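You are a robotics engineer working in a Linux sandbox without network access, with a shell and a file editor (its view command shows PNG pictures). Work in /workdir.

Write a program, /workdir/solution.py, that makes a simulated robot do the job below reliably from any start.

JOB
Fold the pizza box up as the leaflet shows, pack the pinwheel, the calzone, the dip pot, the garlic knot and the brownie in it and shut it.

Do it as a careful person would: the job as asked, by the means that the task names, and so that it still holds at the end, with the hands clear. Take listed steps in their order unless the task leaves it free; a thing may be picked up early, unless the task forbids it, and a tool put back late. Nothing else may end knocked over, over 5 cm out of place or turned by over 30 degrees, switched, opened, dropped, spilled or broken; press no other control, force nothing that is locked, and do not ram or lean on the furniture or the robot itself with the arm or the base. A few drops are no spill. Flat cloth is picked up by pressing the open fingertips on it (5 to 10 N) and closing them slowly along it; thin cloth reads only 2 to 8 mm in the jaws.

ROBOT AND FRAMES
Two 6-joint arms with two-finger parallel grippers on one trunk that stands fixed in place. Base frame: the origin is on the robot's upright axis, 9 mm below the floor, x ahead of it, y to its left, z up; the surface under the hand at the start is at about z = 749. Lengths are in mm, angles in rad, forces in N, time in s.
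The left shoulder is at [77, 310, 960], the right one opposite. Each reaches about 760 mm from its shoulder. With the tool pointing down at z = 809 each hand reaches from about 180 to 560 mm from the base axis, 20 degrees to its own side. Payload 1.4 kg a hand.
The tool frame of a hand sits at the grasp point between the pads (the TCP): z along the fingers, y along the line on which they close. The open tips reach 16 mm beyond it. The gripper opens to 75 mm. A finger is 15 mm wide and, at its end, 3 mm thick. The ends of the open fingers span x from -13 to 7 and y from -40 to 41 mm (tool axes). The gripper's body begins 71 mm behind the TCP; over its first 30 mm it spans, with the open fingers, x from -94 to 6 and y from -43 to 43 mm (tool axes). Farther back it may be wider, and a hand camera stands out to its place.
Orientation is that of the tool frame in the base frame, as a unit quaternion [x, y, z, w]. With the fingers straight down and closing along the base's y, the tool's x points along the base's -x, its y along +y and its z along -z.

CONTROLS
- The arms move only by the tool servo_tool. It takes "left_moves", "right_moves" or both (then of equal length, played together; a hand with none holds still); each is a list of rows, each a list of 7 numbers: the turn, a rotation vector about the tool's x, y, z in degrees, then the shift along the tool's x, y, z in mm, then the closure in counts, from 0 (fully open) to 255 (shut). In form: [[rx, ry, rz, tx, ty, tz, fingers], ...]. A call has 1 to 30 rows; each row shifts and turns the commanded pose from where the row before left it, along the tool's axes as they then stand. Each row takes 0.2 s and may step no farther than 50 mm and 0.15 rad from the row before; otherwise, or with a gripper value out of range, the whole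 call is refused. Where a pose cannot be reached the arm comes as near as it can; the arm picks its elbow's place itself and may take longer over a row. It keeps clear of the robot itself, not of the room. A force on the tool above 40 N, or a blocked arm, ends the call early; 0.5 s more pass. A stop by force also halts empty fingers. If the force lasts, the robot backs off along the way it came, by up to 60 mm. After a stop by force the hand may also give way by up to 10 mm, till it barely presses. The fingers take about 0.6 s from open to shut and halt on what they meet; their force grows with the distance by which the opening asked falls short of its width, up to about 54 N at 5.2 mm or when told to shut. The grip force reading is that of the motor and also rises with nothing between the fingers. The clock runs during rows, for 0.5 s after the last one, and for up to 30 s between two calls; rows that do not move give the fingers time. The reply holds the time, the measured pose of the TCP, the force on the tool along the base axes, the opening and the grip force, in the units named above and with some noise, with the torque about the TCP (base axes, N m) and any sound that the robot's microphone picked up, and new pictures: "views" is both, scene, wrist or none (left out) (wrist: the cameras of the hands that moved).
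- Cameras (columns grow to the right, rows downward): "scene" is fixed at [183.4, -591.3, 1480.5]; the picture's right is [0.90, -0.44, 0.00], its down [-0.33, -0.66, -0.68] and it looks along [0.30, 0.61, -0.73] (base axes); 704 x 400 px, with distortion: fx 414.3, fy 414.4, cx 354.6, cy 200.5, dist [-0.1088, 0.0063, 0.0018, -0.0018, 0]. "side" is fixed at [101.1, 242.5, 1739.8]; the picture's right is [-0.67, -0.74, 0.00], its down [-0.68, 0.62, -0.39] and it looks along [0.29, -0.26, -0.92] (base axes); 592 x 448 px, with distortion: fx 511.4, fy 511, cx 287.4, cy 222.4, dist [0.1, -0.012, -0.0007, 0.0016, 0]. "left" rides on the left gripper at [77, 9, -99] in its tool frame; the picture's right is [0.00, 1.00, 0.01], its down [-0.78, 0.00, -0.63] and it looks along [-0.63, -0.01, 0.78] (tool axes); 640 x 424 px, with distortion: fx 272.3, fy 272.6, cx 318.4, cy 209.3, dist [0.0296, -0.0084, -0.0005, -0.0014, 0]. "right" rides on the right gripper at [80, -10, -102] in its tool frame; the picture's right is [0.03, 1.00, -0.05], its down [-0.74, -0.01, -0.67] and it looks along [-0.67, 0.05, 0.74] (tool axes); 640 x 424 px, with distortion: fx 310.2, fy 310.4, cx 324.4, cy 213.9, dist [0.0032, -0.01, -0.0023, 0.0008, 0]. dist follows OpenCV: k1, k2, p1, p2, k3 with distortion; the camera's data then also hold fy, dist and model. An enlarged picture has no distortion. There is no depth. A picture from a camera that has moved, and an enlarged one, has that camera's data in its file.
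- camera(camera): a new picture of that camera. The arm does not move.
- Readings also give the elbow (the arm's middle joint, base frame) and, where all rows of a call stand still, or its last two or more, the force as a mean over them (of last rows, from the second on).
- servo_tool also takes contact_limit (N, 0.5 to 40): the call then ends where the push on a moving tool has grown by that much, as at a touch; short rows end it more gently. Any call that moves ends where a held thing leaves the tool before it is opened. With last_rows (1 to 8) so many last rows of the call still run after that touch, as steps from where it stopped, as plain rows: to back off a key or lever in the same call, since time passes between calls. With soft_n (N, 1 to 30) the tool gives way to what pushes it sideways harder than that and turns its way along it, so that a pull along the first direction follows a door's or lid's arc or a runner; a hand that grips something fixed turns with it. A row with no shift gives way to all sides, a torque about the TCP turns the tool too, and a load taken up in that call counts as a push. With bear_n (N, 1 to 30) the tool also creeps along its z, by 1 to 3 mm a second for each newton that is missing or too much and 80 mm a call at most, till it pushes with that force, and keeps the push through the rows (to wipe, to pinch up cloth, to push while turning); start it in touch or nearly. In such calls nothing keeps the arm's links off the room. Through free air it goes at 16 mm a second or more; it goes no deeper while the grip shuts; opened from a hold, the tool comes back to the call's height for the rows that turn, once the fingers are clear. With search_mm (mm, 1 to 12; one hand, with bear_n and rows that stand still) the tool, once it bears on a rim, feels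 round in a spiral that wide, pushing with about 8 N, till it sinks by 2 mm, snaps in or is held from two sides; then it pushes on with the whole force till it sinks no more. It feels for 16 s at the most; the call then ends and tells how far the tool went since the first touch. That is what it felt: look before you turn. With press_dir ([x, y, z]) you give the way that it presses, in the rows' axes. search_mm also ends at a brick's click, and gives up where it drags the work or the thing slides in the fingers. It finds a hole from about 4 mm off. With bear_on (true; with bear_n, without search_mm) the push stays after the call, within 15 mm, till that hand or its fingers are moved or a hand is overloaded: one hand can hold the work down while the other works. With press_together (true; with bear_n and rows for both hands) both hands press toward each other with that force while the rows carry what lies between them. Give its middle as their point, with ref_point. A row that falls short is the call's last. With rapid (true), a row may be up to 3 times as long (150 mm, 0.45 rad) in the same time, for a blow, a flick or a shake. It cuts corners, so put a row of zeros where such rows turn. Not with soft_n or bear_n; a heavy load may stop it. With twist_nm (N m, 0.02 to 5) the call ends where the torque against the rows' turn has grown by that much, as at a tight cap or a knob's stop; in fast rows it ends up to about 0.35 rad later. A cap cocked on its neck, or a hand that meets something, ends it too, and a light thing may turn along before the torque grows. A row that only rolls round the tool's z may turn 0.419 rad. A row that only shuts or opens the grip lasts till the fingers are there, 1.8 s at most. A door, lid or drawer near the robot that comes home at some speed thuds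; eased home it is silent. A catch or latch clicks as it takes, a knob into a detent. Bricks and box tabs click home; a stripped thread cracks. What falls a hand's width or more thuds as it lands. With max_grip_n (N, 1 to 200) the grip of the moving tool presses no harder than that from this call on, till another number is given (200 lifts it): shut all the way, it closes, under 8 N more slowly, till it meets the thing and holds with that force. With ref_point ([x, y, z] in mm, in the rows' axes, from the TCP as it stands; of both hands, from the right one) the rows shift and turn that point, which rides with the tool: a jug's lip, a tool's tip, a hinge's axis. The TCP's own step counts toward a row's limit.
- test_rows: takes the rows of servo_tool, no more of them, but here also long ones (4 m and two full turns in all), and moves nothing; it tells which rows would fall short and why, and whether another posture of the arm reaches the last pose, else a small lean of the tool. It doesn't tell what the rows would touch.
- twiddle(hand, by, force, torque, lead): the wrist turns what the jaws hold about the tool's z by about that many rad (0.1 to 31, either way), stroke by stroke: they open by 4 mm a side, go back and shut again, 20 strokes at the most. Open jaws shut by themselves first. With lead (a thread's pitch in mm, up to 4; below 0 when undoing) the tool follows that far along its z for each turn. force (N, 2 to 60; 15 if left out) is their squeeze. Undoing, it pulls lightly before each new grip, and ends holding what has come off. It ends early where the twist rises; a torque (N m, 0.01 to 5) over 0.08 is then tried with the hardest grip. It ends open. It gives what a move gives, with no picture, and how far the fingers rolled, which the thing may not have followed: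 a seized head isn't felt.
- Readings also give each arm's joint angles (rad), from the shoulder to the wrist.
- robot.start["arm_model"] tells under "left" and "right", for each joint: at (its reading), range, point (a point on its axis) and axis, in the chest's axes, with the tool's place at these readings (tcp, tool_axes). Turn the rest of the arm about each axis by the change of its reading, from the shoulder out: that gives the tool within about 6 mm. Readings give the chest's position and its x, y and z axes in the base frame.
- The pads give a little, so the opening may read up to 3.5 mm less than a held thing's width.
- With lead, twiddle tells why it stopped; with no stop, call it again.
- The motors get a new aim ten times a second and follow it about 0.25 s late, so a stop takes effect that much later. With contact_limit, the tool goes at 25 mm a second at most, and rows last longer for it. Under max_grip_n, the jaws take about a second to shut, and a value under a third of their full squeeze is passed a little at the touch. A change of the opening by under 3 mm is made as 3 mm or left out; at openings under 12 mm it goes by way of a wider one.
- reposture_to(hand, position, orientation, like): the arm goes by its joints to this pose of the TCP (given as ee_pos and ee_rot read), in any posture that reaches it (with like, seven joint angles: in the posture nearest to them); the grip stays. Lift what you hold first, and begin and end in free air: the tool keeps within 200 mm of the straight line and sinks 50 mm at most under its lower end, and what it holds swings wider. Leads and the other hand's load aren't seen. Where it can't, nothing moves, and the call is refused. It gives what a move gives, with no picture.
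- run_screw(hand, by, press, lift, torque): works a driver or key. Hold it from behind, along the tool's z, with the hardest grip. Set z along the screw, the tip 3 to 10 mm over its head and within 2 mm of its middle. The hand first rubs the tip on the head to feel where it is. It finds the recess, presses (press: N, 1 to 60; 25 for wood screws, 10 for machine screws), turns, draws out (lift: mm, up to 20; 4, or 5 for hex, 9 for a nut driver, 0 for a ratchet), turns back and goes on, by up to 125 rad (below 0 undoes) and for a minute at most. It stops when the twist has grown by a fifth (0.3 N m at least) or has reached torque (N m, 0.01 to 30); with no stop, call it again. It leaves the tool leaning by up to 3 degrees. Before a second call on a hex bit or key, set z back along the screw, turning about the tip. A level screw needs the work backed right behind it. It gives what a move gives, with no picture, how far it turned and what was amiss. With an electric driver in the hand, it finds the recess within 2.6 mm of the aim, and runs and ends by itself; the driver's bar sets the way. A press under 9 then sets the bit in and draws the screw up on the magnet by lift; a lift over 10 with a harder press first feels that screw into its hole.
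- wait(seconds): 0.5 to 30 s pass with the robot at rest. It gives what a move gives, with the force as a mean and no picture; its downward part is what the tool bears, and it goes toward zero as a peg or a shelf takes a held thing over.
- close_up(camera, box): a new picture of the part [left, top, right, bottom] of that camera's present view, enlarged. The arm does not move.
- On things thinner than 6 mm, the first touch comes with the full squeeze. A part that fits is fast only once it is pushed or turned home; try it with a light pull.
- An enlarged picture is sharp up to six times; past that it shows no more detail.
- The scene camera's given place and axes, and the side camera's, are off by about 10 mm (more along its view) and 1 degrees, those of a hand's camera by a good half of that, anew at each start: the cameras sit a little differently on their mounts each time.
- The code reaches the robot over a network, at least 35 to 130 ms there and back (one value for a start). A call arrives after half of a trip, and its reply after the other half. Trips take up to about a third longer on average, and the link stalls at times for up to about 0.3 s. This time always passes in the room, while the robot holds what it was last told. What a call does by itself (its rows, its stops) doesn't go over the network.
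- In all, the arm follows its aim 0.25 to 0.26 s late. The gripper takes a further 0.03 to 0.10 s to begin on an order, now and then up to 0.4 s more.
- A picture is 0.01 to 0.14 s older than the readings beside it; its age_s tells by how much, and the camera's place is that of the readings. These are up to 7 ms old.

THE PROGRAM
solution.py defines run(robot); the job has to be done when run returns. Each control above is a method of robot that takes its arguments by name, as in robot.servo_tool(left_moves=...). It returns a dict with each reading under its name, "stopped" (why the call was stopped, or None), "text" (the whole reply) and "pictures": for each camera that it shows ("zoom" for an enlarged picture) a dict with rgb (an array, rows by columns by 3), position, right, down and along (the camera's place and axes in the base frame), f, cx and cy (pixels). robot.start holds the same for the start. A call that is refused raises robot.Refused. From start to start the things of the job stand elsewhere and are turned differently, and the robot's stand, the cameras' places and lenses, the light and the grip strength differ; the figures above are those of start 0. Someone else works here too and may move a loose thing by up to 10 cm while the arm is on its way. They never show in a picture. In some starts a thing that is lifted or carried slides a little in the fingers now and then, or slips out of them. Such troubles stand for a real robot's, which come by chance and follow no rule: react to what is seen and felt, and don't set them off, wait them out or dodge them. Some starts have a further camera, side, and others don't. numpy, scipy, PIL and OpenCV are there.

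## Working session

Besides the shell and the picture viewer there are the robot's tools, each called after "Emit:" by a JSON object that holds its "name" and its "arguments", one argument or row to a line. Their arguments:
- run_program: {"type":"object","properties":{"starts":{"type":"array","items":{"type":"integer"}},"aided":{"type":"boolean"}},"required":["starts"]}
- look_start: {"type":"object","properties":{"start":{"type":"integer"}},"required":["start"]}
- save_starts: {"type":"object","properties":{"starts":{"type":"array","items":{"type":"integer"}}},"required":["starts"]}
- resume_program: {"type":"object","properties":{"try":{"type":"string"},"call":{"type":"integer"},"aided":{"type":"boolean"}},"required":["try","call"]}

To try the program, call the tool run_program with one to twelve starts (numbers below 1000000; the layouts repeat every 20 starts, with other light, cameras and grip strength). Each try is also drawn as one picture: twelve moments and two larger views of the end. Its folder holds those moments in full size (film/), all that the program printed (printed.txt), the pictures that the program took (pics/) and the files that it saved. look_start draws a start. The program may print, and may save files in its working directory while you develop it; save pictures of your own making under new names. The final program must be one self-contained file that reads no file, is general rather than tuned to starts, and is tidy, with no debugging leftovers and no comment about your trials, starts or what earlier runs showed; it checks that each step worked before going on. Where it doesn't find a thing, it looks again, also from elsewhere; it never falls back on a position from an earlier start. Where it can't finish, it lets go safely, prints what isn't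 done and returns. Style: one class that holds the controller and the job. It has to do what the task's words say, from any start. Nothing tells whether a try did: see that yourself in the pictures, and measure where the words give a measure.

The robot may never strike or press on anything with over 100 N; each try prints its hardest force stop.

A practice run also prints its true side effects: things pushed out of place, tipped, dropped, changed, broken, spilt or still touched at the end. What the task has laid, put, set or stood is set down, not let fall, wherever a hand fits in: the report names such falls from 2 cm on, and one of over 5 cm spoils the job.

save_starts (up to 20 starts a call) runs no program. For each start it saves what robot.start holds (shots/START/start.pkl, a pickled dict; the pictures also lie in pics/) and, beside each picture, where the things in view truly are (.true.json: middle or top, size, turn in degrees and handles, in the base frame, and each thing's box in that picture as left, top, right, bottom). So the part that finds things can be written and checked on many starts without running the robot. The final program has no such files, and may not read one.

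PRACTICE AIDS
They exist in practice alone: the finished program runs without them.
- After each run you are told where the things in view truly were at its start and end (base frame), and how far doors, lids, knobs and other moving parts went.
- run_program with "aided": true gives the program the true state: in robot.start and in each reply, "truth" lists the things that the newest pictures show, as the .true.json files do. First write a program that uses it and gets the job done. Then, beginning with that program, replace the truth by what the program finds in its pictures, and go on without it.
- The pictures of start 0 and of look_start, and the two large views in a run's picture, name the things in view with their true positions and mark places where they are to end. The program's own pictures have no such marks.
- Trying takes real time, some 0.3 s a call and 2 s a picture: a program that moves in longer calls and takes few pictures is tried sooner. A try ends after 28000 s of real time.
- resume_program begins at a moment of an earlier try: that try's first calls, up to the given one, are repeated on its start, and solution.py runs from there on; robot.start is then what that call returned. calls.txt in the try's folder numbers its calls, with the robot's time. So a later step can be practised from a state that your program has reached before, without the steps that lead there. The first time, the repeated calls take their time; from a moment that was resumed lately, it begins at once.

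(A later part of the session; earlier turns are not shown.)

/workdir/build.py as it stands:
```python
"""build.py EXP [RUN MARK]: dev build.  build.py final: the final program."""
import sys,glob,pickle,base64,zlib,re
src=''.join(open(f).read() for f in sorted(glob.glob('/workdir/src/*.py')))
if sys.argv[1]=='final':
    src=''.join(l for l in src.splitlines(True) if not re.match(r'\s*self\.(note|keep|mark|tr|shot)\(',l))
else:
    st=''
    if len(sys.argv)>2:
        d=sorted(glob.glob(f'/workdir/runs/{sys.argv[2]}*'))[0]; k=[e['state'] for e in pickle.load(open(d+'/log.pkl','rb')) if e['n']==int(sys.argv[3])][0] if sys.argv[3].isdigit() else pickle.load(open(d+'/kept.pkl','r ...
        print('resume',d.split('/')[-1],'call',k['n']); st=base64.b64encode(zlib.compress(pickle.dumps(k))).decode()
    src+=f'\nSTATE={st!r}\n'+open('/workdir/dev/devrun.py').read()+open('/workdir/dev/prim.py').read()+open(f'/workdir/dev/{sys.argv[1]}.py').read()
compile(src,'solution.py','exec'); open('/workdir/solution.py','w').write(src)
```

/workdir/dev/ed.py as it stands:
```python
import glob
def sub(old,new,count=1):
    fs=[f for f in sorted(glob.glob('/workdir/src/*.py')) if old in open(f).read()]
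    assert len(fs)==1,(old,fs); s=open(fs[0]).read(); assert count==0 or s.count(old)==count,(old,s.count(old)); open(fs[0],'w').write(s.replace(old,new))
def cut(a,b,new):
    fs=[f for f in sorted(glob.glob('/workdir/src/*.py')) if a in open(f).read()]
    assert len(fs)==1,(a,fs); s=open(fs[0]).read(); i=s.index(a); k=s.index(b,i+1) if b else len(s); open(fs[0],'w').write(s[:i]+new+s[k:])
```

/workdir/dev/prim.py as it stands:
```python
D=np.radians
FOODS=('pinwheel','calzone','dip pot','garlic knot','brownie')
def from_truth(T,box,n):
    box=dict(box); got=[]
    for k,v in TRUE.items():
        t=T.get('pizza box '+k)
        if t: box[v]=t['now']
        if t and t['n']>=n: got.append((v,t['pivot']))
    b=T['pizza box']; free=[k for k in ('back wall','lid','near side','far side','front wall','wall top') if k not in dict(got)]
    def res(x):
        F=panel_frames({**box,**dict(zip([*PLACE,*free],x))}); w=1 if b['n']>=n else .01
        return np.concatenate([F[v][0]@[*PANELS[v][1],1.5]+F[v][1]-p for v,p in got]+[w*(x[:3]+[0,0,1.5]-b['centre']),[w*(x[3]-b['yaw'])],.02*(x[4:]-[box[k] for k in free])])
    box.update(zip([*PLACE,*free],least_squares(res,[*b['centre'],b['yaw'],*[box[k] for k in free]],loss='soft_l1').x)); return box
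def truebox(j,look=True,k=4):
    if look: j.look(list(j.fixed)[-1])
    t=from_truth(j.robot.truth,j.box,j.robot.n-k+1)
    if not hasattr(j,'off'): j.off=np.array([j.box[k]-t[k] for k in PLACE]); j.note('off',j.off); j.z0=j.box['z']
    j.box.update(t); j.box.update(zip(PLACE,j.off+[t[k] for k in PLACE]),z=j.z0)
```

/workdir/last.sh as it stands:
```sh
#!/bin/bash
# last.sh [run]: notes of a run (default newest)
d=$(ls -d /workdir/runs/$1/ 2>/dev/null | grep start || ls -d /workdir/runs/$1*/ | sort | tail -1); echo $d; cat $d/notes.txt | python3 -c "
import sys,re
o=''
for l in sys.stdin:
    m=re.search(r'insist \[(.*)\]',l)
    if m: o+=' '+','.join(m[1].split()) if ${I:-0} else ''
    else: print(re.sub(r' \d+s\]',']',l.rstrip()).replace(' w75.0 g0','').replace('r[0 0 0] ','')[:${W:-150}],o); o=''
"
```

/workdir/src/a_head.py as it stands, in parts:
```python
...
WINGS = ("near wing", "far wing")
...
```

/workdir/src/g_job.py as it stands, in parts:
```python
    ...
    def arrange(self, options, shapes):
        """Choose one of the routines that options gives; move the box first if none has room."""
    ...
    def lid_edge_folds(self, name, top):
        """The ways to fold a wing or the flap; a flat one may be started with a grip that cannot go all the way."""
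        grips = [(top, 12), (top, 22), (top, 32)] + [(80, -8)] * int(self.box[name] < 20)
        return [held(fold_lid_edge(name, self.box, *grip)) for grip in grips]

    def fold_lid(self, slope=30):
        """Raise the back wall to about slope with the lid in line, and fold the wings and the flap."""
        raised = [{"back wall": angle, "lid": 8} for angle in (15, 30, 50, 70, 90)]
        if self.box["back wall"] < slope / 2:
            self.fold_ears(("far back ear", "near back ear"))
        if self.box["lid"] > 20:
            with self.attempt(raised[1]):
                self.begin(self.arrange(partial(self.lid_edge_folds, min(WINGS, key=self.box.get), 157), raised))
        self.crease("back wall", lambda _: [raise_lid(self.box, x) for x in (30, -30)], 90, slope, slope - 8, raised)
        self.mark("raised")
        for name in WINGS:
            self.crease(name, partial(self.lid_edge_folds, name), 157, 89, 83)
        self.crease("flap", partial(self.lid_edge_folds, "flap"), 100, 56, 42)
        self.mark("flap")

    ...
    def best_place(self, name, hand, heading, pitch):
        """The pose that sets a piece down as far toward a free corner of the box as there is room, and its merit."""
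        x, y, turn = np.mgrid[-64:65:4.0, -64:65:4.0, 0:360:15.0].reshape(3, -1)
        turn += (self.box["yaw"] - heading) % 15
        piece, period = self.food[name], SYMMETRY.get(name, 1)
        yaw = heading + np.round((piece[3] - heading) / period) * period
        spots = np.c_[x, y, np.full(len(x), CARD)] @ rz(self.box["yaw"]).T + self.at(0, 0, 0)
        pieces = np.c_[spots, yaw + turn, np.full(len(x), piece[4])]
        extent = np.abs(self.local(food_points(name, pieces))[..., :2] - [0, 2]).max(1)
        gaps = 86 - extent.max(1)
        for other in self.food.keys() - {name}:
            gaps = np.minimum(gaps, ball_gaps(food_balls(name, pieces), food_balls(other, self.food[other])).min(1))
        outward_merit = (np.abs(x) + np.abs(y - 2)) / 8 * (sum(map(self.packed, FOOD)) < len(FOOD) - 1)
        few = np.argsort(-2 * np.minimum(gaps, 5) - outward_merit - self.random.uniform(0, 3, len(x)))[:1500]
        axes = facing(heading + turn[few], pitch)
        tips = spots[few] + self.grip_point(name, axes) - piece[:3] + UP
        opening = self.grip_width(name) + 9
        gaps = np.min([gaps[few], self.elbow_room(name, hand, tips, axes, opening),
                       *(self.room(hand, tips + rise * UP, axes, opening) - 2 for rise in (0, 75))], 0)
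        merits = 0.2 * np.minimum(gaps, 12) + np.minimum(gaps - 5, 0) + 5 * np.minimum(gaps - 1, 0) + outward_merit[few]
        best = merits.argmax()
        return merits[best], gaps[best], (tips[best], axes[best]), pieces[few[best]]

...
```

```bash
cd /workdir && W=130 ./last.sh 069 | sed -n '/MARK to shut/,$p' | grep -v "fits\|confirm\| R \[.*| $\| R w" | head -70
```

```text
[1452] MARK to shut 
[1452] margins [-43.9, -57.2, -70.9] 
[1452] move [ 393.2 -230.9  739.6   -2.8] by [ 17.6 162.1   0.   37.1] -7.77 [18.7] 
[1461] R [-1 -100 23] e[-1 -2 1] w55.4 g0 | fs=89 
[1473] R [0 -99 24] e[0 -1 2] w8.6 g54 | X=410 Y=-71 YAW=34 
[1485] seen [0.2 0.4 0.1] WRONG flap=47(56) | bw=42 
[1485] margins [-4.94, -56.0, -90.7] 
[1485] move [412.8 -69.5 739.6  34. ] by [20.3 31.   0.   3.5] 2.02 [9.] 
[1508] R [5 -101 28] e[5 -3 6] r[-1 -1 0] w8.6 g54 | X=438 Y=-39 YAW=37 
[1520] seen [ 0.   0.5 -0. ] WRONG flap=48(56) | bw=41 
[1520] margins [-34.1, -36.1, -87.9] 
[1520] move [440.6 -37.5 739.6  37.3] by [-7.9 -4.2  0.  -1.9] 9.57 [-34.1] 
[1543] R [0 -97 23] e[0 1 1] w8.6 g54 | X=428 Y=-42 
[1553] seen [0.6 0.4 0.2] WRONG flap=48(56) | nbe=87 
[1553] margins [6.21, -31.8, -88.2] 
[1566] L [100 182 183] e[2 2 0] w74.9 g0 | 
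[1568] L w2.2 g54 | fw=78 YAW=35 
[1572] L [63 271 121] e[-3 21 -20] r[3 6 7] w7.6 g54 | lid=4 fw=137 flap=27 X=424 Y=-40 
[1574] L [93 246 148] e[0 7 -5] r[2 -1 -1] w2.2 g54 | fw=91 flap=43 X=426 
[1576] L [94 283 216] e[1 -2 -1] w44.6 g0 | 
[1580] R [-1 -97 91] e[-1 1 -6] w39.6 g0 | iw=97 
[1588] seen [0.5 0.2 0.1] | bw=34 lid=7 
[1588] MARK raised 
[1588] first flap 46.5 100 
[1588] margins [12.8, 17.0, 17.0] 
[1601] L [-1 292 173] e[-1 0 2] w74.5 g0 | 
[1603] L w2.2 g55 | flap=46 
[1607] L [0 308 122] e[0 -2 -1] r[-1 0 0] w2.2 g54 | flap=100 
[1609] L [-2 304 152] e[-2 0 0] w2.2 g54 | lid=9 flap=57 
[1611] L [-29 301 224] e[1 -1 -2] w44.6 g0 | 
[1623] seen [0.1 0.2 0.2] | bw=26 
[1623] MARK flap 
[1623] margins [-71.7] 
[1623] move [430.1 -40.9 739.6  35.6] by [-57.7 -50.    0.  -24.7] 21.3 [17.] 
[1644] R [-1 -98 22] e[-1 0 0] r[0 0 1] w8.6 g54 | X=369 Y=-91 YAW=11 
[1654] seen [0.1 0.3 0.1] | 
[1654] margins [20.4] 
[1663] L [1 82 182] e[1 2 1] w0.0 g41 | lid=27 
[1665] L [0 -19 109] e[0 -1 5] r[-1 0 0] w0.0 g42 | lid=65 
[1669] R [-1 -91 108] e[-1 1 3] w34.6 g0 | lid=71 flap=61 
[1671] L [1 108 39] e[1 2 1] w0.0 g42 | nbe=90 fbe=90 bw=90 
[1705] R [3 -68 68] e[3 13 15] r[8 -1 -1] w38.9 g21 | wt=86 iw=94 bw=87 lid=88 flap=107 X=373 
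[1707] R [1 -107 124] e[1 0 -3] r[-1 0 0] w34.9 g0 | flap=90 
[1709] L [1 200 108] e[1 0 -2] r[1 0 1] w0.0 g42 | 
[1717] seen [-0.5 -0.2  0.4] WRONG nbe=24(89)  WRONG flap=76(90) | 
[1717] margins [19.6] 
[1724] R [-1 -121 30] e[-1 -2 0] w34.9 g0 | fw=89 
[1726] L [4 -27 62] e[4 2 3] w0.0 g38 | lid=90 flap=89 
[1728] L [0 -24 105] e[0 -6 1] r[-1 -1 0] w0.0 g38 | lid=93 flap=87 
[1734] L [0 109 37] e[0 3 -1] w0.0 g38 | bw=88 
[1768] R [0 -81 52] e[0 -1 -1] w34.9 g0 | flap=86 X=376 Y=-104 
[1772] L [2 200 107] e[2 0 -3] r[1 0 0] w0.0 g38 | 
[1780] seen [ 1.8  0.8 -0.1] WRONG nbe=98(90)  WRONG nw=96(89)  WRONG flap=66(86) | 
[1780] real 952.4 cpu 156.7 
```

```bash
cd /workdir && cat > /tmp/e5.py <<'E'
exec(open('/workdir/dev/ed.py').read())
sub('''[..., :2] - [0, 2]).max(1)
        gaps = 86 - extent.max(1)''','''[..., :2] - [0, 4]).max(1)
        gaps = np.min([86, 84] - extent, 1)''')
sub('np.abs(y - 2)','np.abs(y - 4)')
sub('''self.arrange(partial(self.lid_edge_folds, min(WINGS, key=self.box.get), 157), raised)''',
    '''self.arrange(lambda: [way for name in WINGS for way in self.lid_edge_folds(name, 150)], raised)''')
E
python3 /tmp/e5.py; python3 build.py x7
```

```text
(no output)
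```

Emit:
{"name": "run_program", "arguments": {
  "starts": [21,25,27,28,29,31,34,35,36,37,38,39],
  "aided": true
}}

```text
start 21: the program ran to its end; ended at 4991 s after 3874 calls; force stops 0; side effects: none; picture: runs/070_start21/film.png
truly, at the start (base frame, mm): pizza box middle [339.0, -169.0, 741.0], turned 5.0 degrees; pinwheel middle [559.0, -52.0, 753.0], turned 37.0 degrees; pizza box inside top [338.0, -168.0, 742.0], turned 5.0 degrees; calzone middle [573.0, 32.0, 755.0], turned -120.0 degrees; dip pot middle [563.0, 113.0, 754.0], turned 114.0 degrees; garlic knot middle [559.0, -190.0, 754.0], turned 51.0 degrees; brownie middle [584.0, -114.0, 753.0], turned -158.0 degrees; pizza box front wall middle [349.0, -296.0, 741.0], turned to -0.0 degrees (shut 90.0, open 0.0); pizza box wall top middle [351.0, -325.0, 741.0], turned to -0.0 degrees (shut 90.0, open 0.0); pizza box left side middle [217.0, -179.0, 741.0], turned to 0.0 degrees (shut 90.0, open 0.0); pizza box left front ear middle [227.0, -306.0, 741.0], turned to -0.0 degrees (shut 90.0, open 0.0); pizza box inner wall middle [354.0, -353.0, 741.0], turned to 0.0 degrees (shut 90.0, open 0.0); pizza box right side middle [460.0, -159.0, 741.0], turned to 0.0 degrees (shut 90.0, open 0.0); pizza box right front ear middle [471.0, -286.0, 741.0], turned to -0.0 degrees (shut 90.0, open 0.0); pizza box back wall middle [328.0, -42.0, 741.0], turned to -0.0 degrees (shut 90.0, open 0.0); pizza box left back ear middle [207.0, -53.0, 741.0], turned to 0.0 degrees (shut 90.0, open 0.0)
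truly, at the end (base frame, mm): pizza box middle [399.0, 28.0, 741.0], turned -6.0 degrees; pinwheel middle [461.0, -20.0, 752.0], turned -91.0 degrees; pizza box inside top [399.0, 30.0, 742.0], turned -6.0 degrees; calzone middle [327.0, -14.0, 755.0], turned 146.0 degrees; dip pot middle [359.0, 18.0, 753.0], turned 82.0 degrees; garlic knot middle [472.0, 27.0, 753.0], turned 6.0 degrees; brownie middle [405.0, -33.0, 753.0], turned -180.0 degrees; pizza box left lid wing middle [302.0, 128.0, 871.0], turned to 43.4 degrees (shut 90.0, open 0.0)
truly, parts that move: pizza box front wall turns from 90 (shut) to 0 (open) degrees: -0 at the start, -0.1 to 90.6 on the way, 12.6 at the end; pizza box wall top turns from 90 (shut) to 0 (open) degrees: -0 at the start, -0 to 98.5 on the way, 45.7 at the end; pizza box left side turns from 90 (shut) to 0 (open) degrees: 0 at the start, 0 to 146.1 on the way, 69.6 at the end; pizza box left front ear turns from 90 (shut) to 0 (open) degrees: -0 at the start, -27.3 to 158.2 on the way, 89.8 at the end; pizza box inner wall turns from 90 (shut) to 0 (open) degrees: 0 at the start, 0 to 112.4 on the way, 65.6 at the end; pizza box right side turns from 90 (shut) to 0 (open) degrees: 0 at the start, 0 to 154.9 on the way, 89.6 at the end; pizza box right front ear turns from 90 (shut) to 0 (open) degrees: -0 at the start, -58.9 to 155.8 on the way, 89.1 at the end; pizza box back wall turns from 90 (shut) to 0 (open) degrees: -0 at the start, -1.1 to 90.5 on the way, 52.2 at the end
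Could not shut the box: the box is not in view
Could not shut the box: the box is not in view
Not done: shut the box

start 25: the program ran to its end; ended at 1589 s after 1416 calls; force stops 0; side effects: none; picture: runs/070_start25/film.png
truly, at the start (base frame, mm): pizza box middle [319.0, -13.0, 743.0], turned 2.0 degrees; pinwheel middle [537.0, 182.0, 755.0], turned -94.0 degrees; pizza box inside top [319.0, -11.0, 745.0], turned 2.0 degrees; calzone middle [544.0, 102.0, 758.0], turned 160.0 degrees; dip pot middle [545.0, -138.0, 756.0], turned 140.0 degrees; garlic knot middle [526.0, -40.0, 759.0], turned 19.0 degrees; brownie middle [557.0, 39.0, 758.0], turned 166.0 degrees; pizza box front wall middle [324.0, -140.0, 743.0], turned to -0.0 degrees (shut 90.0, open 0.0); pizza box wall top middle [326.0, -169.0, 743.0], turned to -0.0 degrees (shut 90.0, open 0.0); pizza box inner wall middle [327.0, -197.0, 743.0], turned to 0.0 degrees (shut 90.0, open 0.0); pizza box left front ear middle [203.0, -145.0, 743.0], turned to -0.0 degrees (shut 90.0, open 0.0); pizza box right front ear middle [446.0, -135.0, 743.0], turned to -0.0 degrees (shut 90.0, open 0.0); pizza box left side middle [197.0, -18.0, 743.0], turned to 0.0 degrees (shut 90.0, open 0.0); pizza box back wall middle [314.0, 114.0, 743.0], turned to -0.0 degrees (shut 90.0, open 0.0); pizza box right side middle [441.0, -8.0, 743.0], turned to 0.0 degrees (shut 90.0, open 0.0); pizza box lid middle [309.0, 236.0, 743.0], turned to 0.0 degrees (shut 90.0, open 0.0)
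truly, at the end (base frame, mm): pizza box middle [362.0, -137.0, 743.0], turned 8.0 degrees; pinwheel middle [297.0, -90.0, 755.0], turned 9.0 degrees; pizza box inside top [362.0, -136.0, 745.0], turned 8.0 degrees; calzone middle [402.0, -79.0, 757.0], turned -145.0 degrees; dip pot middle [313.0, -194.0, 755.0], turned -82.0 degrees; garlic knot middle [424.0, -173.0, 758.0], turned 55.0 degrees; brownie middle [364.0, -141.0, 757.0], turned -172.0 degrees; pizza box left front ear middle [309.0, -244.0, 769.0], turned to 89.6 degrees (shut 90.0, open 0.0)
truly, parts that move: pizza box front wall turns from 90 (shut) to 0 (open) degrees: -0 at the start, -0.1 to 90.5 on the way, 89.5 at the end; pizza box wall top turns from 90 (shut) to 0 (open) degrees: -0 at the start, -0.1 to 98.4 on the way, 83.6 at the end; pizza box inner wall turns from 90 (shut) to 0 (open) degrees: 0 at the start, 0 to 103.4 on the way, 95.6 at the end; pizza box left front ear turns from 90 (shut) to 0 (open) degrees: -0 at the start, -28.2 to 155.5 on the way, 89.6 at the end; pizza box right front ear turns from 90 (shut) to 0 (open) degrees: -0 at the start, -31.1 to 160.1 on the way, 89.6 at the end; pizza box left side turns from 90 (shut) to 0 (open) degrees: 0 at the start, 0 to 147 on the way, 89.6 at the end; pizza box back wall turns from 90 (shut) to 0 (open) degrees: -0 at the start, -1.5 to 90.5 on the way, 87.6 at the end; pizza box right side turns from 90 (shut) to 0 (open) degrees: 0 at the start, 0 to 147.5 on the way, 89.1 at the end
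The box is folded, packed and shut.

start 27: the program ran to its end; ended at 1503 s after 1405 calls; force stops 0; side effects: none; picture: runs/070_start27/film.png
truly, at the start (base frame, mm): pizza box middle [386.0, -83.0, 740.0], turned 7.0 degrees; pinwheel middle [600.0, 184.0, 751.0], turned -176.0 degrees; pizza box inside top [386.0, -82.0, 741.0], turned 7.0 degrees; calzone middle [612.0, 118.0, 755.0], turned 172.0 degrees; dip pot middle [587.0, -102.0, 753.0], turned -140.0 degrees; garlic knot middle [599.0, -35.0, 755.0], turned -100.0 degrees; brownie middle [594.0, 47.0, 754.0], turned 64.0 degrees; pizza box left side middle [265.0, -99.0, 740.0], turned to 0.0 degrees (shut 90.0, open 0.0); pizza box left front ear middle [281.0, -225.0, 740.0], turned to -0.0 degrees (shut 90.0, open 0.0); pizza box front wall middle [402.0, -210.0, 740.0], turned to -0.0 degrees (shut 90.0, open 0.0); pizza box left back ear middle [249.0, 27.0, 740.0], turned to 0.0 degrees (shut 90.0, open 0.0); pizza box wall top middle [406.0, -238.0, 740.0], turned to -0.0 degrees (shut 90.0, open 0.0); pizza box back wall middle [370.0, 43.0, 740.0], turned to -0.0 degrees (shut 90.0, open 0.0); pizza box inner wall middle [409.0, -267.0, 740.0], turned to 0.0 degrees (shut 90.0, open 0.0); pizza box right side middle [507.0, -68.0, 740.0], turned to 0.0 degrees (shut 90.0, open 0.0); pizza box right front ear middle [523.0, -195.0, 740.0], turned to -0.0 degrees (shut 90.0, open 0.0)
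truly, at the end (base frame, mm): pizza box middle [384.0, -107.0, 740.0], turned 11.0 degrees; pinwheel middle [428.0, -38.0, 750.0], turned -60.0 degrees; pizza box inside top [384.0, -105.0, 741.0], turned 11.0 degrees; calzone middle [347.0, -162.0, 754.0], turned 167.0 degrees; dip pot middle [442.0, -147.0, 752.0], turned 133.0 degrees; garlic knot middle [316.0, -58.0, 754.0], turned -22.0 degrees; brownie middle [364.0, -93.0, 753.0], turned -18.0 degrees; dinner fork middle [393.0, -715.0, 711.0], turned -1.0 degrees
truly, parts that move: pizza box left side turns from 90 (shut) to 0 (open) degrees: 0 at the start, 0 to 148.3 on the way, 90.2 at the end; pizza box left front ear turns from 90 (shut) to 0 (open) degrees: -0 at the start, -34.7 to 154.7 on the way, 89.6 at the end; pizza box front wall turns from 90 (shut) to 0 (open) degrees: -0 at the start, -0 to 90.5 on the way, 89.5 at the end; pizza box left back ear turns from 90 (shut) to 0 (open) degrees: 0 at the start, -34.7 to 153.8 on the way, 89.6 at the end; pizza box wall top turns from 90 (shut) to 0 (open) degrees: -0 at the start, -0.1 to 98.4 on the way, 84 at the end; pizza box back wall turns from 90 (shut) to 0 (open) degrees: -0 at the start, -1 to 90.5 on the way, 89.9 at the end; pizza box inner wall turns from 90 (shut) to 0 (open) degrees: 0 at the start, 0 to 105 on the way, 95.1 at the end; pizza box right side turns from 90 (shut) to 0 (open) degrees: 0 at the start, 0 to 160.2 on the way, 89 at the end
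The box is folded, packed and shut.

start 28: the program ran to its end; ended at 1785 s after 1678 calls; force stops 0; side effects: none; picture: runs/070_start28/film.png
truly, at the start (base frame, mm): pizza box middle [290.0, -203.0, 733.0], turned -6.0 degrees; pinwheel middle [522.0, -76.0, 745.0], turned 143.0 degrees; pizza box inside top [290.0, -202.0, 735.0], turned -6.0 degrees; calzone middle [550.0, 113.0, 748.0], turned -36.0 degrees; dip pot middle [543.0, 41.0, 746.0], turned 141.0 degrees; garlic knot middle [513.0, -22.0, 747.0], turned -26.0 degrees; brownie middle [537.0, 228.0, 747.0], turned -3.0 degrees; pizza box back wall middle [303.0, -77.0, 733.0], turned to -0.0 degrees (shut 90.0, open 0.0); pizza box right back ear middle [424.0, -90.0, 733.0], turned to 0.0 degrees (shut 90.0, open 0.0); pizza box right side middle [411.0, -216.0, 733.0], turned to 0.0 degrees (shut 90.0, open 0.0); pizza box left back ear middle [182.0, -64.0, 733.0], turned to 0.0 degrees (shut 90.0, open 0.0); pizza box lid middle [316.0, 45.0, 733.0], turned to 0.0 degrees (shut 90.0, open 0.0); pizza box left side middle [168.0, -190.0, 733.0], turned to 0.0 degrees (shut 90.0, open 0.0); pizza box right lid wing middle [428.0, 36.0, 733.0], turned to 0.0 degrees (shut 90.0, open 0.0); pizza box left lid wing middle [205.0, 60.0, 733.0], turned to 0.0 degrees (shut 90.0, open 0.0); pizza box front wall middle [276.0, -330.0, 733.0], turned to -0.0 degrees (shut 90.0, open 0.0)
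truly, at the end (base frame, mm): pizza box middle [367.0, -161.0, 733.0], turned 8.0 degrees; pinwheel middle [302.0, -113.0, 744.0], turned -155.0 degrees; pizza box inside top [367.0, -160.0, 735.0], turned 8.0 degrees; calzone middle [408.0, -102.0, 747.0], turned -33.0 degrees; dip pot middle [431.0, -204.0, 745.0], turned 85.0 degrees; garlic knot middle [328.0, -218.0, 746.0], turned -82.0 degrees; brownie middle [358.0, -137.0, 746.0], turned 38.0 degrees; pizza box left front ear middle [314.0, -268.0, 759.0], turned to 89.6 degrees (shut 90.0, open 0.0); pizza box wall top middle [381.0, -259.0, 785.0], turned to 82.6 degrees (shut 90.0, open 0.0); pizza box front wall middle [381.0, -262.0, 759.0], turned to 89.5 degrees (shut 90.0, open 0.0); pizza box inner wall middle [380.0, -255.0, 760.0], turned to 96.6 degrees (shut 90.0, open 0.0); pizza box lid flap middle [379.0, -251.0, 756.0], turned to 85.5 degrees (shut 90.0, open 0.0); pizza box left side middle [272.0, -174.0, 759.0], turned to 90.3 degrees (shut 90.0, open 0.0); pizza box right front ear middle [447.0, -250.0, 759.0], turned to 89.6 degrees (shut 90.0, open 0.0); pizza box left lid wing middle [275.0, -170.0, 761.0], turned to 89.3 degrees (shut 90.0, open 0.0); pizza box lid middle [366.0, -154.0, 781.0], turned to 94.3 degrees (shut 90.0, open 0.0)
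truly, parts that move: pizza box back wall turns from 90 (shut) to 0 (open) degrees: -0 at the start, -0.8 to 90.5 on the way, 87.6 at the end; pizza box right back ear turns from 90 (shut) to 0 (open) degrees: 0 at the start, -27.9 to 152.7 on the way, 89.5 at the end; pizza box right side turns from 90 (shut) to 0 (open) degrees: 0 at the start, 0 to 146.8 on the way, 89.9 at the end; pizza box left back ear turns from 90 (shut) to 0 (open) degrees: 0 at the start, -43.4 to 151.8 on the way, 89.5 at the end; pizza box lid turns from 90 (shut) to 0 (open) degrees: 0 at the start, -2.4 to 94.3 on the way, 94.3 at the end; pizza box left side turns from 90 (shut) to 0 (open) degrees: 0 at the start, 0 to 150.7 on the way, 90.3 at the end; pizza box right lid wing turns from 90 (shut) to 0 (open) degrees: 0 at the start, -1.7 to 152.8 on the way, 88.8 at the end; pizza box left lid wing turns from 90 (shut) to 0 (open) degrees: 0 at the start, 0 to 154.4 on the way, 89.3 at the end
The box is folded, packed and shut.

start 29: the program ran to its end; ended at 1702 s after 1564 calls; force stops 0; side effects: none; picture: runs/070_start29/film.png
truly, at the start (base frame, mm): pizza box middle [328.0, -105.0, 750.0], turned -16.0 degrees; pinwheel middle [569.0, 94.0, 762.0], turned -86.0 degrees; pizza box inside top [328.0, -103.0, 751.0], turned -16.0 degrees; calzone middle [565.0, 13.0, 764.0], turned 128.0 degrees; dip pot middle [566.0, -71.0, 763.0], turned 17.0 degrees; garlic knot middle [534.0, -223.0, 765.0], turned 0.0 degrees; brownie middle [553.0, -143.0, 763.0], turned 127.0 degrees; pizza box front wall middle [293.0, -227.0, 750.0], turned to -0.0 degrees (shut 90.0, open 0.0); pizza box wall top middle [285.0, -255.0, 750.0], turned to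 -0.0 degrees (shut 90.0, open 0.0); pizza box inner wall middle [277.0, -282.0, 750.0], turned to 0.0 degrees (shut 90.0, open 0.0); pizza box right front ear middle [410.0, -261.0, 750.0], turned to -0.0 degrees (shut 90.0, open 0.0); pizza box left front ear middle [175.0, -194.0, 750.0], turned to -0.0 degrees (shut 90.0, open 0.0); pizza box left back ear middle [245.0, 51.0, 750.0], turned to 0.0 degrees (shut 90.0, open 0.0); pizza box right side middle [445.0, -138.0, 750.0], turned to 0.0 degrees (shut 90.0, open 0.0); pizza box left lid wing middle [289.0, 169.0, 750.0], turned to 0.0 degrees (shut 90.0, open 0.0); pizza box back wall middle [363.0, 18.0, 750.0], turned to -0.0 degrees (shut 90.0, open 0.0)
truly, at the end (base frame, mm): pizza box middle [360.0, -155.0, 750.0], turned 5.0 degrees; pinwheel middle [307.0, -106.0, 761.0], turned -110.0 degrees; pizza box inside top [360.0, -154.0, 751.0], turned 5.0 degrees; calzone middle [323.0, -206.0, 763.0], turned 160.0 degrees; dip pot middle [419.0, -194.0, 762.0], turned 20.0 degrees; garlic knot middle [413.0, -85.0, 764.0], turned 20.0 degrees; brownie middle [357.0, -150.0, 762.0], turned 170.0 degrees; pizza box left front ear middle [302.0, -260.0, 776.0], turned to 89.6 degrees (shut 90.0, open 0.0); pizza box wall top middle [369.0, -254.0, 801.0], turned to 82.2 degrees (shut 90.0, open 0.0); pizza box front wall middle [370.0, -257.0, 775.0], turned to 89.5 degrees (shut 90.0, open 0.0); pizza box inner wall middle [369.0, -250.0, 777.0], turned to 97.0 degrees (shut 90.0, open 0.0); pizza box lid flap middle [368.0, -245.0, 773.0], turned to 85.5 degrees (shut 90.0, open 0.0); pizza box right front ear middle [436.0, -247.0, 775.0], turned to 89.6 degrees (shut 90.0, open 0.0); pizza box left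 side middle [264.0, -164.0, 775.0], turned to 89.6 degrees (shut 90.0, open 0.0); pizza box left lid wing middle [268.0, -160.0, 777.0], turned to 89.5 degrees (shut 90.0, open 0.0); pizza box lid middle [360.0, -148.0, 797.0], turned to 94.3 degrees (shut 90.0, open 0.0)
truly, parts that move: pizza box front wall turns from 90 (shut) to 0 (open) degrees: -0 at the start, -0.3 to 90.5 on the way, 89.5 at the end; pizza box wall top turns from 90 (shut) to 0 (open) degrees: -0 at the start, -0.1 to 98.2 on the way, 82.2 at the end; pizza box inner wall turns from 90 (shut) to 0 (open) degrees: 0 at the start, -0.1 to 109.6 on the way, 97 at the end; pizza box right front ear turns from 90 (shut) to 0 (open) degrees: -0 at the start, -64.6 to 154.7 on the way, 89.6 at the end; pizza box left front ear turns from 90 (shut) to 0 (open) degrees: -0 at the start, -63.4 to 154.9 on the way, 89.6 at the end; pizza box left back ear turns from 90 (shut) to 0 (open) degrees: 0 at the start, -63.3 to 162.6 on the way, 89.5 at the end; pizza box right side turns from 90 (shut) to 0 (open) degrees: 0 at the start, 0 to 156.8 on the way, 90 at the end; pizza box left lid wing turns from 90 (shut) to 0 (open) degrees: 0 at the start, 0 to 154.6 on the way, 89.5 at the end
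The box is folded, packed and shut.

start 31: the program ran to its end; ended at 1670 s after 1522 calls; force stops 0; side effects: none; picture: runs/070_start31/film.png
truly, at the start (base frame, mm): pizza box middle [371.0, -123.0, 739.0], turned -12.0 degrees; pinwheel middle [600.0, -138.0, 752.0], turned -144.0 degrees; pizza box inside top [371.0, -122.0, 741.0], turned -12.0 degrees; calzone middle [628.0, -80.0, 752.0], turned -29.0 degrees; dip pot middle [645.0, -12.0, 753.0], turned -134.0 degrees; garlic knot middle [596.0, -296.0, 754.0], turned -2.0 degrees; brownie middle [611.0, -204.0, 752.0], turned 30.0 degrees; pizza box inner wall middle [332.0, -304.0, 739.0], turned to 0.0 degrees (shut 90.0, open 0.0); pizza box wall top middle [338.0, -276.0, 739.0], turned to -0.0 degrees (shut 90.0, open 0.0); pizza box front wall middle [344.0, -248.0, 739.0], turned to -0.0 degrees (shut 90.0, open 0.0); pizza box right front ear middle [463.0, -274.0, 739.0], turned to -0.0 degrees (shut 90.0, open 0.0); pizza box left front ear middle [224.0, -222.0, 739.0], turned to -0.0 degrees (shut 90.0, open 0.0); pizza box lid flap middle [448.0, 235.0, 739.0], turned to 0.0 degrees (shut 90.0, open 0.0); pizza box right side middle [490.0, -149.0, 739.0], turned to 0.0 degrees (shut 90.0, open 0.0); pizza box left side middle [251.0, -98.0, 739.0], turned to 0.0 degrees (shut 90.0, open 0.0); pizza box left lid wing middle [315.0, 147.0, 739.0], turned to 0.0 degrees (shut 90.0, open 0.0)
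truly, at the end (base frame, mm): pizza box middle [363.0, -206.0, 739.0], turned -6.0 degrees; pinwheel middle [423.0, -157.0, 751.0], turned -176.0 degrees; pizza box inside top [364.0, -204.0, 741.0], turned -6.0 degrees; calzone middle [330.0, -149.0, 751.0], turned -6.0 degrees; dip pot middle [309.0, -251.0, 752.0], turned 99.0 degrees; garlic knot middle [416.0, -264.0, 753.0], turned -7.0 degrees; brownie middle [376.0, -216.0, 751.0], turned 83.0 degrees; pizza box wall top middle [352.0, -304.0, 791.0], turned to 82.2 degrees (shut 90.0, open 0.0); pizza box left front ear middle [285.0, -296.0, 765.0], turned to 89.6 degrees (shut 90.0, open 0.0); pizza box front wall middle [352.0, -307.0, 765.0], turned to 89.5 degrees (shut 90.0, open 0.0); pizza box inner wall middle [353.0, -300.0, 766.0], turned to 96.9 degrees (shut 90.0, open 0.0); pizza box lid flap middle [353.0, -296.0, 763.0], turned to 88.4 degrees (shut 90.0, open 0.0); pizza box right front ear middle [419.0, -311.0, 765.0], turned to 89.6 degrees (shut 90.0, open 0.0); pizza box left side middle [267.0, -195.0, 765.0], turned to 89.4 degrees (shut 90.0, open 0.0); pizza box left lid wing middle [272.0, -193.0, 767.0], turned to 88.9 degrees (shut 90.0, open 0.0); pizza box lid middle [364.0, -201.0, 787.0], turned to 91.8 degrees (shut 90.0, open 0.0)
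truly, parts that move: pizza box inner wall turns from 90 (shut) to 0 (open) degrees: 0 at the start, 0 to 110 on the way, 96.9 at the end; pizza box wall top turns from 90 (shut) to 0 (open) degrees: -0 at the start, -0.1 to 98.1 on the way, 82.2 at the end; pizza box front wall turns from 90 (shut) to 0 (open) degrees: -0 at the start, -0 to 90.6 on the way, 89.5 at the end; pizza box right front ear turns from 90 (shut) to 0 (open) degrees: -0 at the start, -71.1 to 153.8 on the way, 89.6 at the end; pizza box left front ear turns from 90 (shut) to 0 (open) degrees: -0 at the start, -60.6 to 152.1 on the way, 89.6 at the end; pizza box lid flap turns from 90 (shut) to 0 (open) degrees: 0 at the start, -16.4 to 115.8 on the way, 88.4 at the end; pizza box right side turns from 90 (shut) to 0 (open) degrees: 0 at the start, 0 to 158.9 on the way, 90.2 at the end; pizza box left side turns from 90 (shut) to 0 (open) degrees: 0 at the start, 0 to 155.8 on the way, 89.4 at the end
The box is folded, packed and shut.

start 34: the program ran to its end; ended at 1930 s after 1736 calls; force stops 1, the hardest at 40 N; side effects: none; picture: runs/070_start34/film.png
truly, at the start (base frame, mm): pizza box middle [294.0, -97.0, 735.0], turned 11.0 degrees; pinwheel middle [560.0, 109.0, 748.0], turned 129.0 degrees; pizza box inside top [294.0, -96.0, 737.0], turned 11.0 degrees; calzone middle [557.0, 18.0, 750.0], turned -113.0 degrees; dip pot middle [568.0, -55.0, 748.0], turned 19.0 degrees; garlic knot middle [525.0, -136.0, 751.0], turned 51.0 degrees; brownie middle [540.0, -224.0, 750.0], turned 77.0 degrees; pizza box front wall middle [318.0, -222.0, 735.0], turned to -0.0 degrees (shut 90.0, open 0.0); pizza box wall top middle [323.0, -251.0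, 735.0], turned to -0.0 degrees (shut 90.0, open 0.0); pizza box right front ear middle [438.0, -200.0, 735.0], turned to -0.0 degrees (shut 90.0, open 0.0); pizza box inner wall middle [329.0, -279.0, 735.0], turned to 0.0 degrees (shut 90.0, open 0.0); pizza box right side middle [414.0, -74.0, 735.0], turned to 0.0 degrees (shut 90.0, open 0.0); pizza box back wall middle [270.0, 28.0, 735.0], turned to -0.0 degrees (shut 90.0, open 0.0); pizza box lid middle [247.0, 148.0, 735.0], turned to -0.0 degrees (shut 90.0, open 0.0); pizza box left front ear middle [198.0, -245.0, 735.0], turned to -0.0 degrees (shut 90.0, open 0.0); pizza box left side middle [174.0, -120.0, 735.0], turned to 0.0 degrees (shut 90.0, open 0.0)
truly, at the end (base frame, mm): pizza box middle [299.0, -33.0, 735.0], turned -1.0 degrees; pinwheel middle [352.0, 23.0, 747.0], turned 170.0 degrees; pizza box inside top [299.0, -32.0, 737.0], turned -1.0 degrees; calzone middle [256.0, -84.0, 749.0], turned 154.0 degrees; dip pot middle [259.0, 17.0, 747.0], turned -74.0 degrees; garlic knot middle [346.0, -87.0, 750.0], turned -126.0 degrees; brownie middle [322.0, -26.0, 749.0], turned -122.0 degrees; stand mixer beater middle [488.0, -844.0, 1067.0], turned to 0.0 degrees (shut 0.0, open 180.0); island left top drawer middle [370.0, -848.0, 756.0], slid to 0.0 (shut 0.0, open 472.0); pizza box wall top middle [298.0, -132.0, 787.0], turned to 81.0 degrees (shut 90.0, open 0.0)
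truly, parts that move: pizza box front wall turns from 90 (shut) to 0 (open) degrees: -0 at the start, -0 to 90.6 on the way, 89.5 at the end; pizza box wall top turns from 90 (shut) to 0 (open) degrees: -0 at the start, -0 to 98.4 on the way, 81 at the end; pizza box right front ear turns from 90 (shut) to 0 (open) degrees: -0 at the start, -20.3 to 155.8 on the way, 89.6 at the end; pizza box inner wall turns from 90 (shut) to 0 (open) degrees: 0 at the start, 0 to 109.7 on the way, 98.1 at the end; pizza box right side turns from 90 (shut) to 0 (open) degrees: 0 at the start, 0 to 143.4 on the way, 89.9 at the end; pizza box back wall turns from 90 (shut) to 0 (open) degrees: -0 at the start, -1.2 to 90.5 on the way, 87.6 at the end; pizza box lid turns from 90 (shut) to 0 (open) degrees: -0 at the start, -2 to 94.3 on the way, 94.3 at the end; pizza box left front ear turns from 90 (shut) to 0 (open) degrees: -0 at the start, -27.9 to 157.9 on the way, 89.6 at the end
The box is folded, packed and shut.

start 35: the program ran to its end; ended at 1873 s after 1756 calls; force stops 0; side effects: none; picture: runs/070_start35/film.png
truly, at the start (base frame, mm): pizza box middle [303.0, -4.0, 740.0], turned -21.0 degrees; pinwheel middle [545.0, -19.0, 752.0], turned 53.0 degrees; pizza box inside top [304.0, -2.0, 742.0], turned -21.0 degrees; calzone middle [557.0, 51.0, 755.0], turned -141.0 degrees; dip pot middle [584.0, 169.0, 754.0], turned 148.0 degrees; garlic knot middle [546.0, -86.0, 755.0], turned 139.0 degrees; brownie middle [505.0, -160.0, 753.0], turned -36.0 degrees; pizza box left back ear middle [236.0, 159.0, 740.0], turned to 0.0 degrees (shut 90.0, open 0.0); pizza box back wall middle [350.0, 115.0, 740.0], turned to -0.0 degrees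 (shut 90.0, open 0.0); pizza box left lid wing middle [291.0, 273.0, 740.0], turned to 0.0 degrees (shut 90.0, open 0.0); pizza box lid middle [394.0, 228.0, 740.0], turned to 0.0 degrees (shut 90.0, open 0.0); pizza box left side middle [190.0, 41.0, 740.0], turned to 0.0 degrees (shut 90.0, open 0.0); pizza box right back ear middle [463.0, 70.0, 740.0], turned to 0.0 degrees (shut 90.0, open 0.0); pizza box right lid wing middle [500.0, 191.0, 740.0], turned to 0.0 degrees (shut 90.0, open 0.0); pizza box right side middle [417.0, -48.0, 740.0], turned to 0.0 degrees (shut 90.0, open 0.0); pizza box lid flap middle [437.0, 338.0, 740.0], turned to 0.0 degrees (shut 90.0, open 0.0)
truly, at the end (base frame, mm): pizza box middle [347.0, -163.0, 740.0], turned -3.0 degrees; pinwheel middle [304.0, -106.0, 751.0], turned -38.0 degrees; pizza box inside top [347.0, -161.0, 742.0], turned -3.0 degrees; calzone middle [393.0, -211.0, 754.0], turned -124.0 degrees; dip pot middle [404.0, -123.0, 753.0], turned -162.0 degrees; garlic knot middle [297.0, -218.0, 754.0], turned -98.0 degrees; brownie middle [345.0, -169.0, 752.0], turned -19.0 degrees; pizza box wall top middle [342.0, -261.0, 792.0], turned to 80.5 degrees (shut 90.0, open 0.0); pizza box front wall middle [342.0, -265.0, 766.0], turned to 89.5 degrees (shut 90.0, open 0.0); stand mixer beater middle [417.0, -834.0, 1062.0], turned to 0.0 degrees (shut 0.0, open 180.0); pizza box inner wall middle [342.0, -257.0, 767.0], turned to 98.6 degrees (shut 90.0, open 0.0); pizza box lid flap middle [342.0, -254.0, 765.0], turned to 87.6 degrees (shut 90.0, open 0.0); pizza box right front ear middle [409.0, -265.0, 766.0], turned to 89.6 degrees (shut 90.0, open 0.0); island left top drawer middle [295.0, -825.0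, 760.0], slid to 0.0 (shut 0.0, open 472.0); pizza box left side middle [251.0, -158.0, 766.0], turned to 89.5 degrees (shut 90.0, open 0.0); pizza box left lid wing middle [255.0, -155.0, 768.0], turned to 89.8 degrees (shut 90.0, open 0.0)
truly, parts that move: pizza box left back ear turns from 90 (shut) to 0 (open) degrees: 0 at the start, -27.7 to 162.3 on the way, 90 at the end; pizza box back wall turns from 90 (shut) to 0 (open) degrees: -0 at the start, -1.7 to 90.5 on the way, 89 at the end; pizza box left lid wing turns from 90 (shut) to 0 (open) degrees: 0 at the start, 0 to 154.8 on the way, 89.8 at the end; pizza box lid turns from 90 (shut) to 0 (open) degrees: 0 at the start, -2.6 to 92.5 on the way, 92.5 at the end; pizza box left side turns from 90 (shut) to 0 (open) degrees: 0 at the start, 0 to 146.1 on the way, 89.5 at the end; pizza box right back ear turns from 90 (shut) to 0 (open) degrees: 0 at the start, -19.1 to 155.4 on the way, 89.5 at the end; pizza box right lid wing turns from 90 (shut) to 0 (open) degrees: 0 at the start, -0.1 to 154.4 on the way, 89.6 at the end; pizza box right side turns from 90 (shut) to 0 (open) degrees: 0 at the start, 0 to 143 on the way, 88.8 at the end
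The box is folded, packed and shut.

start 36: the program ran to its end; ended at 1635 s after 1514 calls; force stops 0; side effects: none; picture: runs/070_start36/film.png
truly, at the start (base frame, mm): pizza box middle [371.0, -33.0, 734.0], turned 22.0 degrees; pinwheel middle [579.0, -18.0, 746.0], turned -40.0 degrees; pizza box inside top [370.0, -31.0, 736.0], turned 22.0 degrees; calzone middle [598.0, -105.0, 748.0], turned 167.0 degrees; dip pot middle [597.0, -187.0, 748.0], turned 141.0 degrees; garlic knot middle [563.0, 47.0, 749.0], turned 42.0 degrees; brownie middle [553.0, 109.0, 748.0], turned 108.0 degrees; pizza box left front ear middle [305.0, -196.0, 734.0], turned to -0.0 degrees (shut 90.0, open 0.0); pizza box front wall middle [418.0, -151.0, 734.0], turned to -0.0 degrees (shut 90.0, open 0.0); pizza box wall top middle [429.0, -178.0, 734.0], turned to -0.0 degrees (shut 90.0, open 0.0); pizza box inner wall middle [440.0, -204.0, 734.0], turned to 0.0 degrees (shut 90.0, open 0.0); pizza box back wall middle [324.0, 86.0, 734.0], turned to -0.0 degrees (shut 90.0, open 0.0); pizza box left side middle [258.0, -78.0, 734.0], turned to 0.0 degrees (shut 90.0, open 0.0); pizza box lid middle [278.0, 199.0, 734.0], turned to 0.0 degrees (shut 90.0, open 0.0); pizza box left back ear middle [211.0, 40.0, 734.0], turned to 0.0 degrees (shut 90.0, open 0.0); pizza box right back ear middle [437.0, 130.0, 734.0], turned to 0.0 degrees (shut 90.0, open 0.0)
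truly, at the end (base frame, mm): pizza box middle [396.0, -118.0, 734.0], turned 6.0 degrees; pinwheel middle [439.0, -57.0, 746.0], turned -42.0 degrees; pizza box inside top [396.0, -117.0, 736.0], turned 6.0 degrees; calzone middle [354.0, -170.0, 747.0], turned 155.0 degrees; dip pot middle [344.0, -67.0, 747.0], turned 122.0 degrees; garlic knot middle [448.0, -151.0, 748.0], turned 72.0 degrees; brownie middle [384.0, -119.0, 747.0], turned 78.0 degrees
truly, parts that move: pizza box left front ear turns from 90 (shut) to 0 (open) degrees: -0 at the start, -70.8 to 157.8 on the way, 89.6 at the end; pizza box front wall turns from 90 (shut) to 0 (open) degrees: -0 at the start, -0 to 90.7 on the way, 89.5 at the end; pizza box wall top turns from 90 (shut) to 0 (open) degrees: -0 at the start, -0 to 98.6 on the way, 82 at the end; pizza box inner wall turns from 90 (shut) to 0 (open) degrees: 0 at the start, 0 to 111.2 on the way, 97.1 at the end; pizza box back wall turns from 90 (shut) to 0 (open) degrees: -0 at the start, -1.3 to 90.5 on the way, 87.6 at the end; pizza box left side turns from 90 (shut) to 0 (open) degrees: 0 at the start, 0 to 158.3 on the way, 90.2 at the end; pizza box lid turns from 90 (shut) to 0 (open) degrees: 0 at the start, -1.8 to 94.3 on the way, 94.3 at the end; pizza box left back ear turns from 90 (shut) to 0 (open) degrees: 0 at the start, -70.7 to 153.9 on the way, 89.5 at the end
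The box is folded, packed and shut.

start 37: the program ran to its end; ended at 1838 s after 1666 calls; force stops 2, the hardest at 40 N; side effects: none; picture: runs/070_start37/film.png
truly, at the start (base frame, mm): pizza box middle [318.0, -88.0, 743.0], turned 9.0 degrees; pinwheel middle [575.0, 180.0, 755.0], turned -11.0 degrees; pizza box inside top [318.0, -87.0, 744.0], turned 9.0 degrees; calzone middle [586.0, 101.0, 757.0], turned -172.0 degrees; dip pot middle [591.0, 16.0, 756.0], turned -133.0 degrees; garlic knot middle [577.0, -58.0, 757.0], turned 151.0 degrees; brownie middle [587.0, -131.0, 757.0], turned 176.0 degrees; pizza box lid middle [278.0, 158.0, 743.0], turned to 0.0 degrees (shut 90.0, open 0.0); pizza box back wall middle [298.0, 37.0, 743.0], turned to -0.0 degrees (shut 90.0, open 0.0); pizza box right lid wing middle [388.0, 179.0, 743.0], turned to 0.0 degrees (shut 90.0, open 0.0); pizza box right back ear middle [418.0, 56.0, 743.0], turned to 0.0 degrees (shut 90.0, open 0.0); pizza box left lid wing middle [167.0, 143.0, 743.0], turned to 0.0 degrees (shut 90.0, open 0.0); pizza box left back ear middle [177.0, 17.0, 743.0], turned to 0.0 degrees (shut 90.0, open 0.0); pizza box lid flap middle [259.0, 274.0, 743.0], turned to 0.0 degrees (shut 90.0, open 0.0); pizza box front wall middle [338.0, -214.0, 743.0], turned to -0.0 degrees (shut 90.0, open 0.0); pizza box wall top middle [343.0, -243.0, 743.0], turned to -0.0 degrees (shut 90.0, open 0.0)
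truly, at the end (base frame, mm): pizza box middle [359.0, -122.0, 743.0], turned 11.0 degrees; pinwheel middle [301.0, -82.0, 754.0], turned 38.0 degrees; pizza box inside top [359.0, -120.0, 744.0], turned 11.0 degrees; calzone middle [318.0, -179.0, 756.0], turned 154.0 degrees; dip pot middle [419.0, -158.0, 755.0], turned -103.0 degrees; garlic knot middle [405.0, -52.0, 756.0], turned 156.0 degrees; brownie middle [364.0, -96.0, 756.0], turned -155.0 degrees; pizza box left front ear middle [311.0, -231.0, 769.0], turned to 89.6 degrees (shut 90.0, open 0.0)
truly, parts that move: pizza box lid turns from 90 (shut) to 0 (open) degrees: 0 at the start, -2.2 to 92 on the way, 92 at the end; pizza box back wall turns from 90 (shut) to 0 (open) degrees: -0 at the start, -0.8 to 90.5 on the way, 89.9 at the end; pizza box right lid wing turns from 90 (shut) to 0 (open) degrees: 0 at the start, 0 to 154.3 on the way, 89.5 at the end; pizza box right back ear turns from 90 (shut) to 0 (open) degrees: 0 at the start, -26.6 to 157.8 on the way, 89.6 at the end; pizza box left lid wing turns from 90 (shut) to 0 (open) degrees: 0 at the start, 0 to 152.8 on the way, 88.7 at the end; pizza box left back ear turns from 90 (shut) to 0 (open) degrees: 0 at the start, -25.1 to 156.2 on the way, 89.6 at the end; pizza box lid flap turns from 90 (shut) to 0 (open) degrees: 0 at the start, -19.6 to 116.1 on the way, 88.2 at the end; pizza box front wall turns from 90 (shut) to 0 (open) degrees: -0 at the start, -0.1 to 90.6 on the way, 89.5 at the end
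Could not fold the lid: the box is not in view
The box is folded, packed and shut.

start 38: the program ran to its end; ended at 1761 s after 1547 calls; force stops 0; side effects: none; picture: runs/070_start38/film.png
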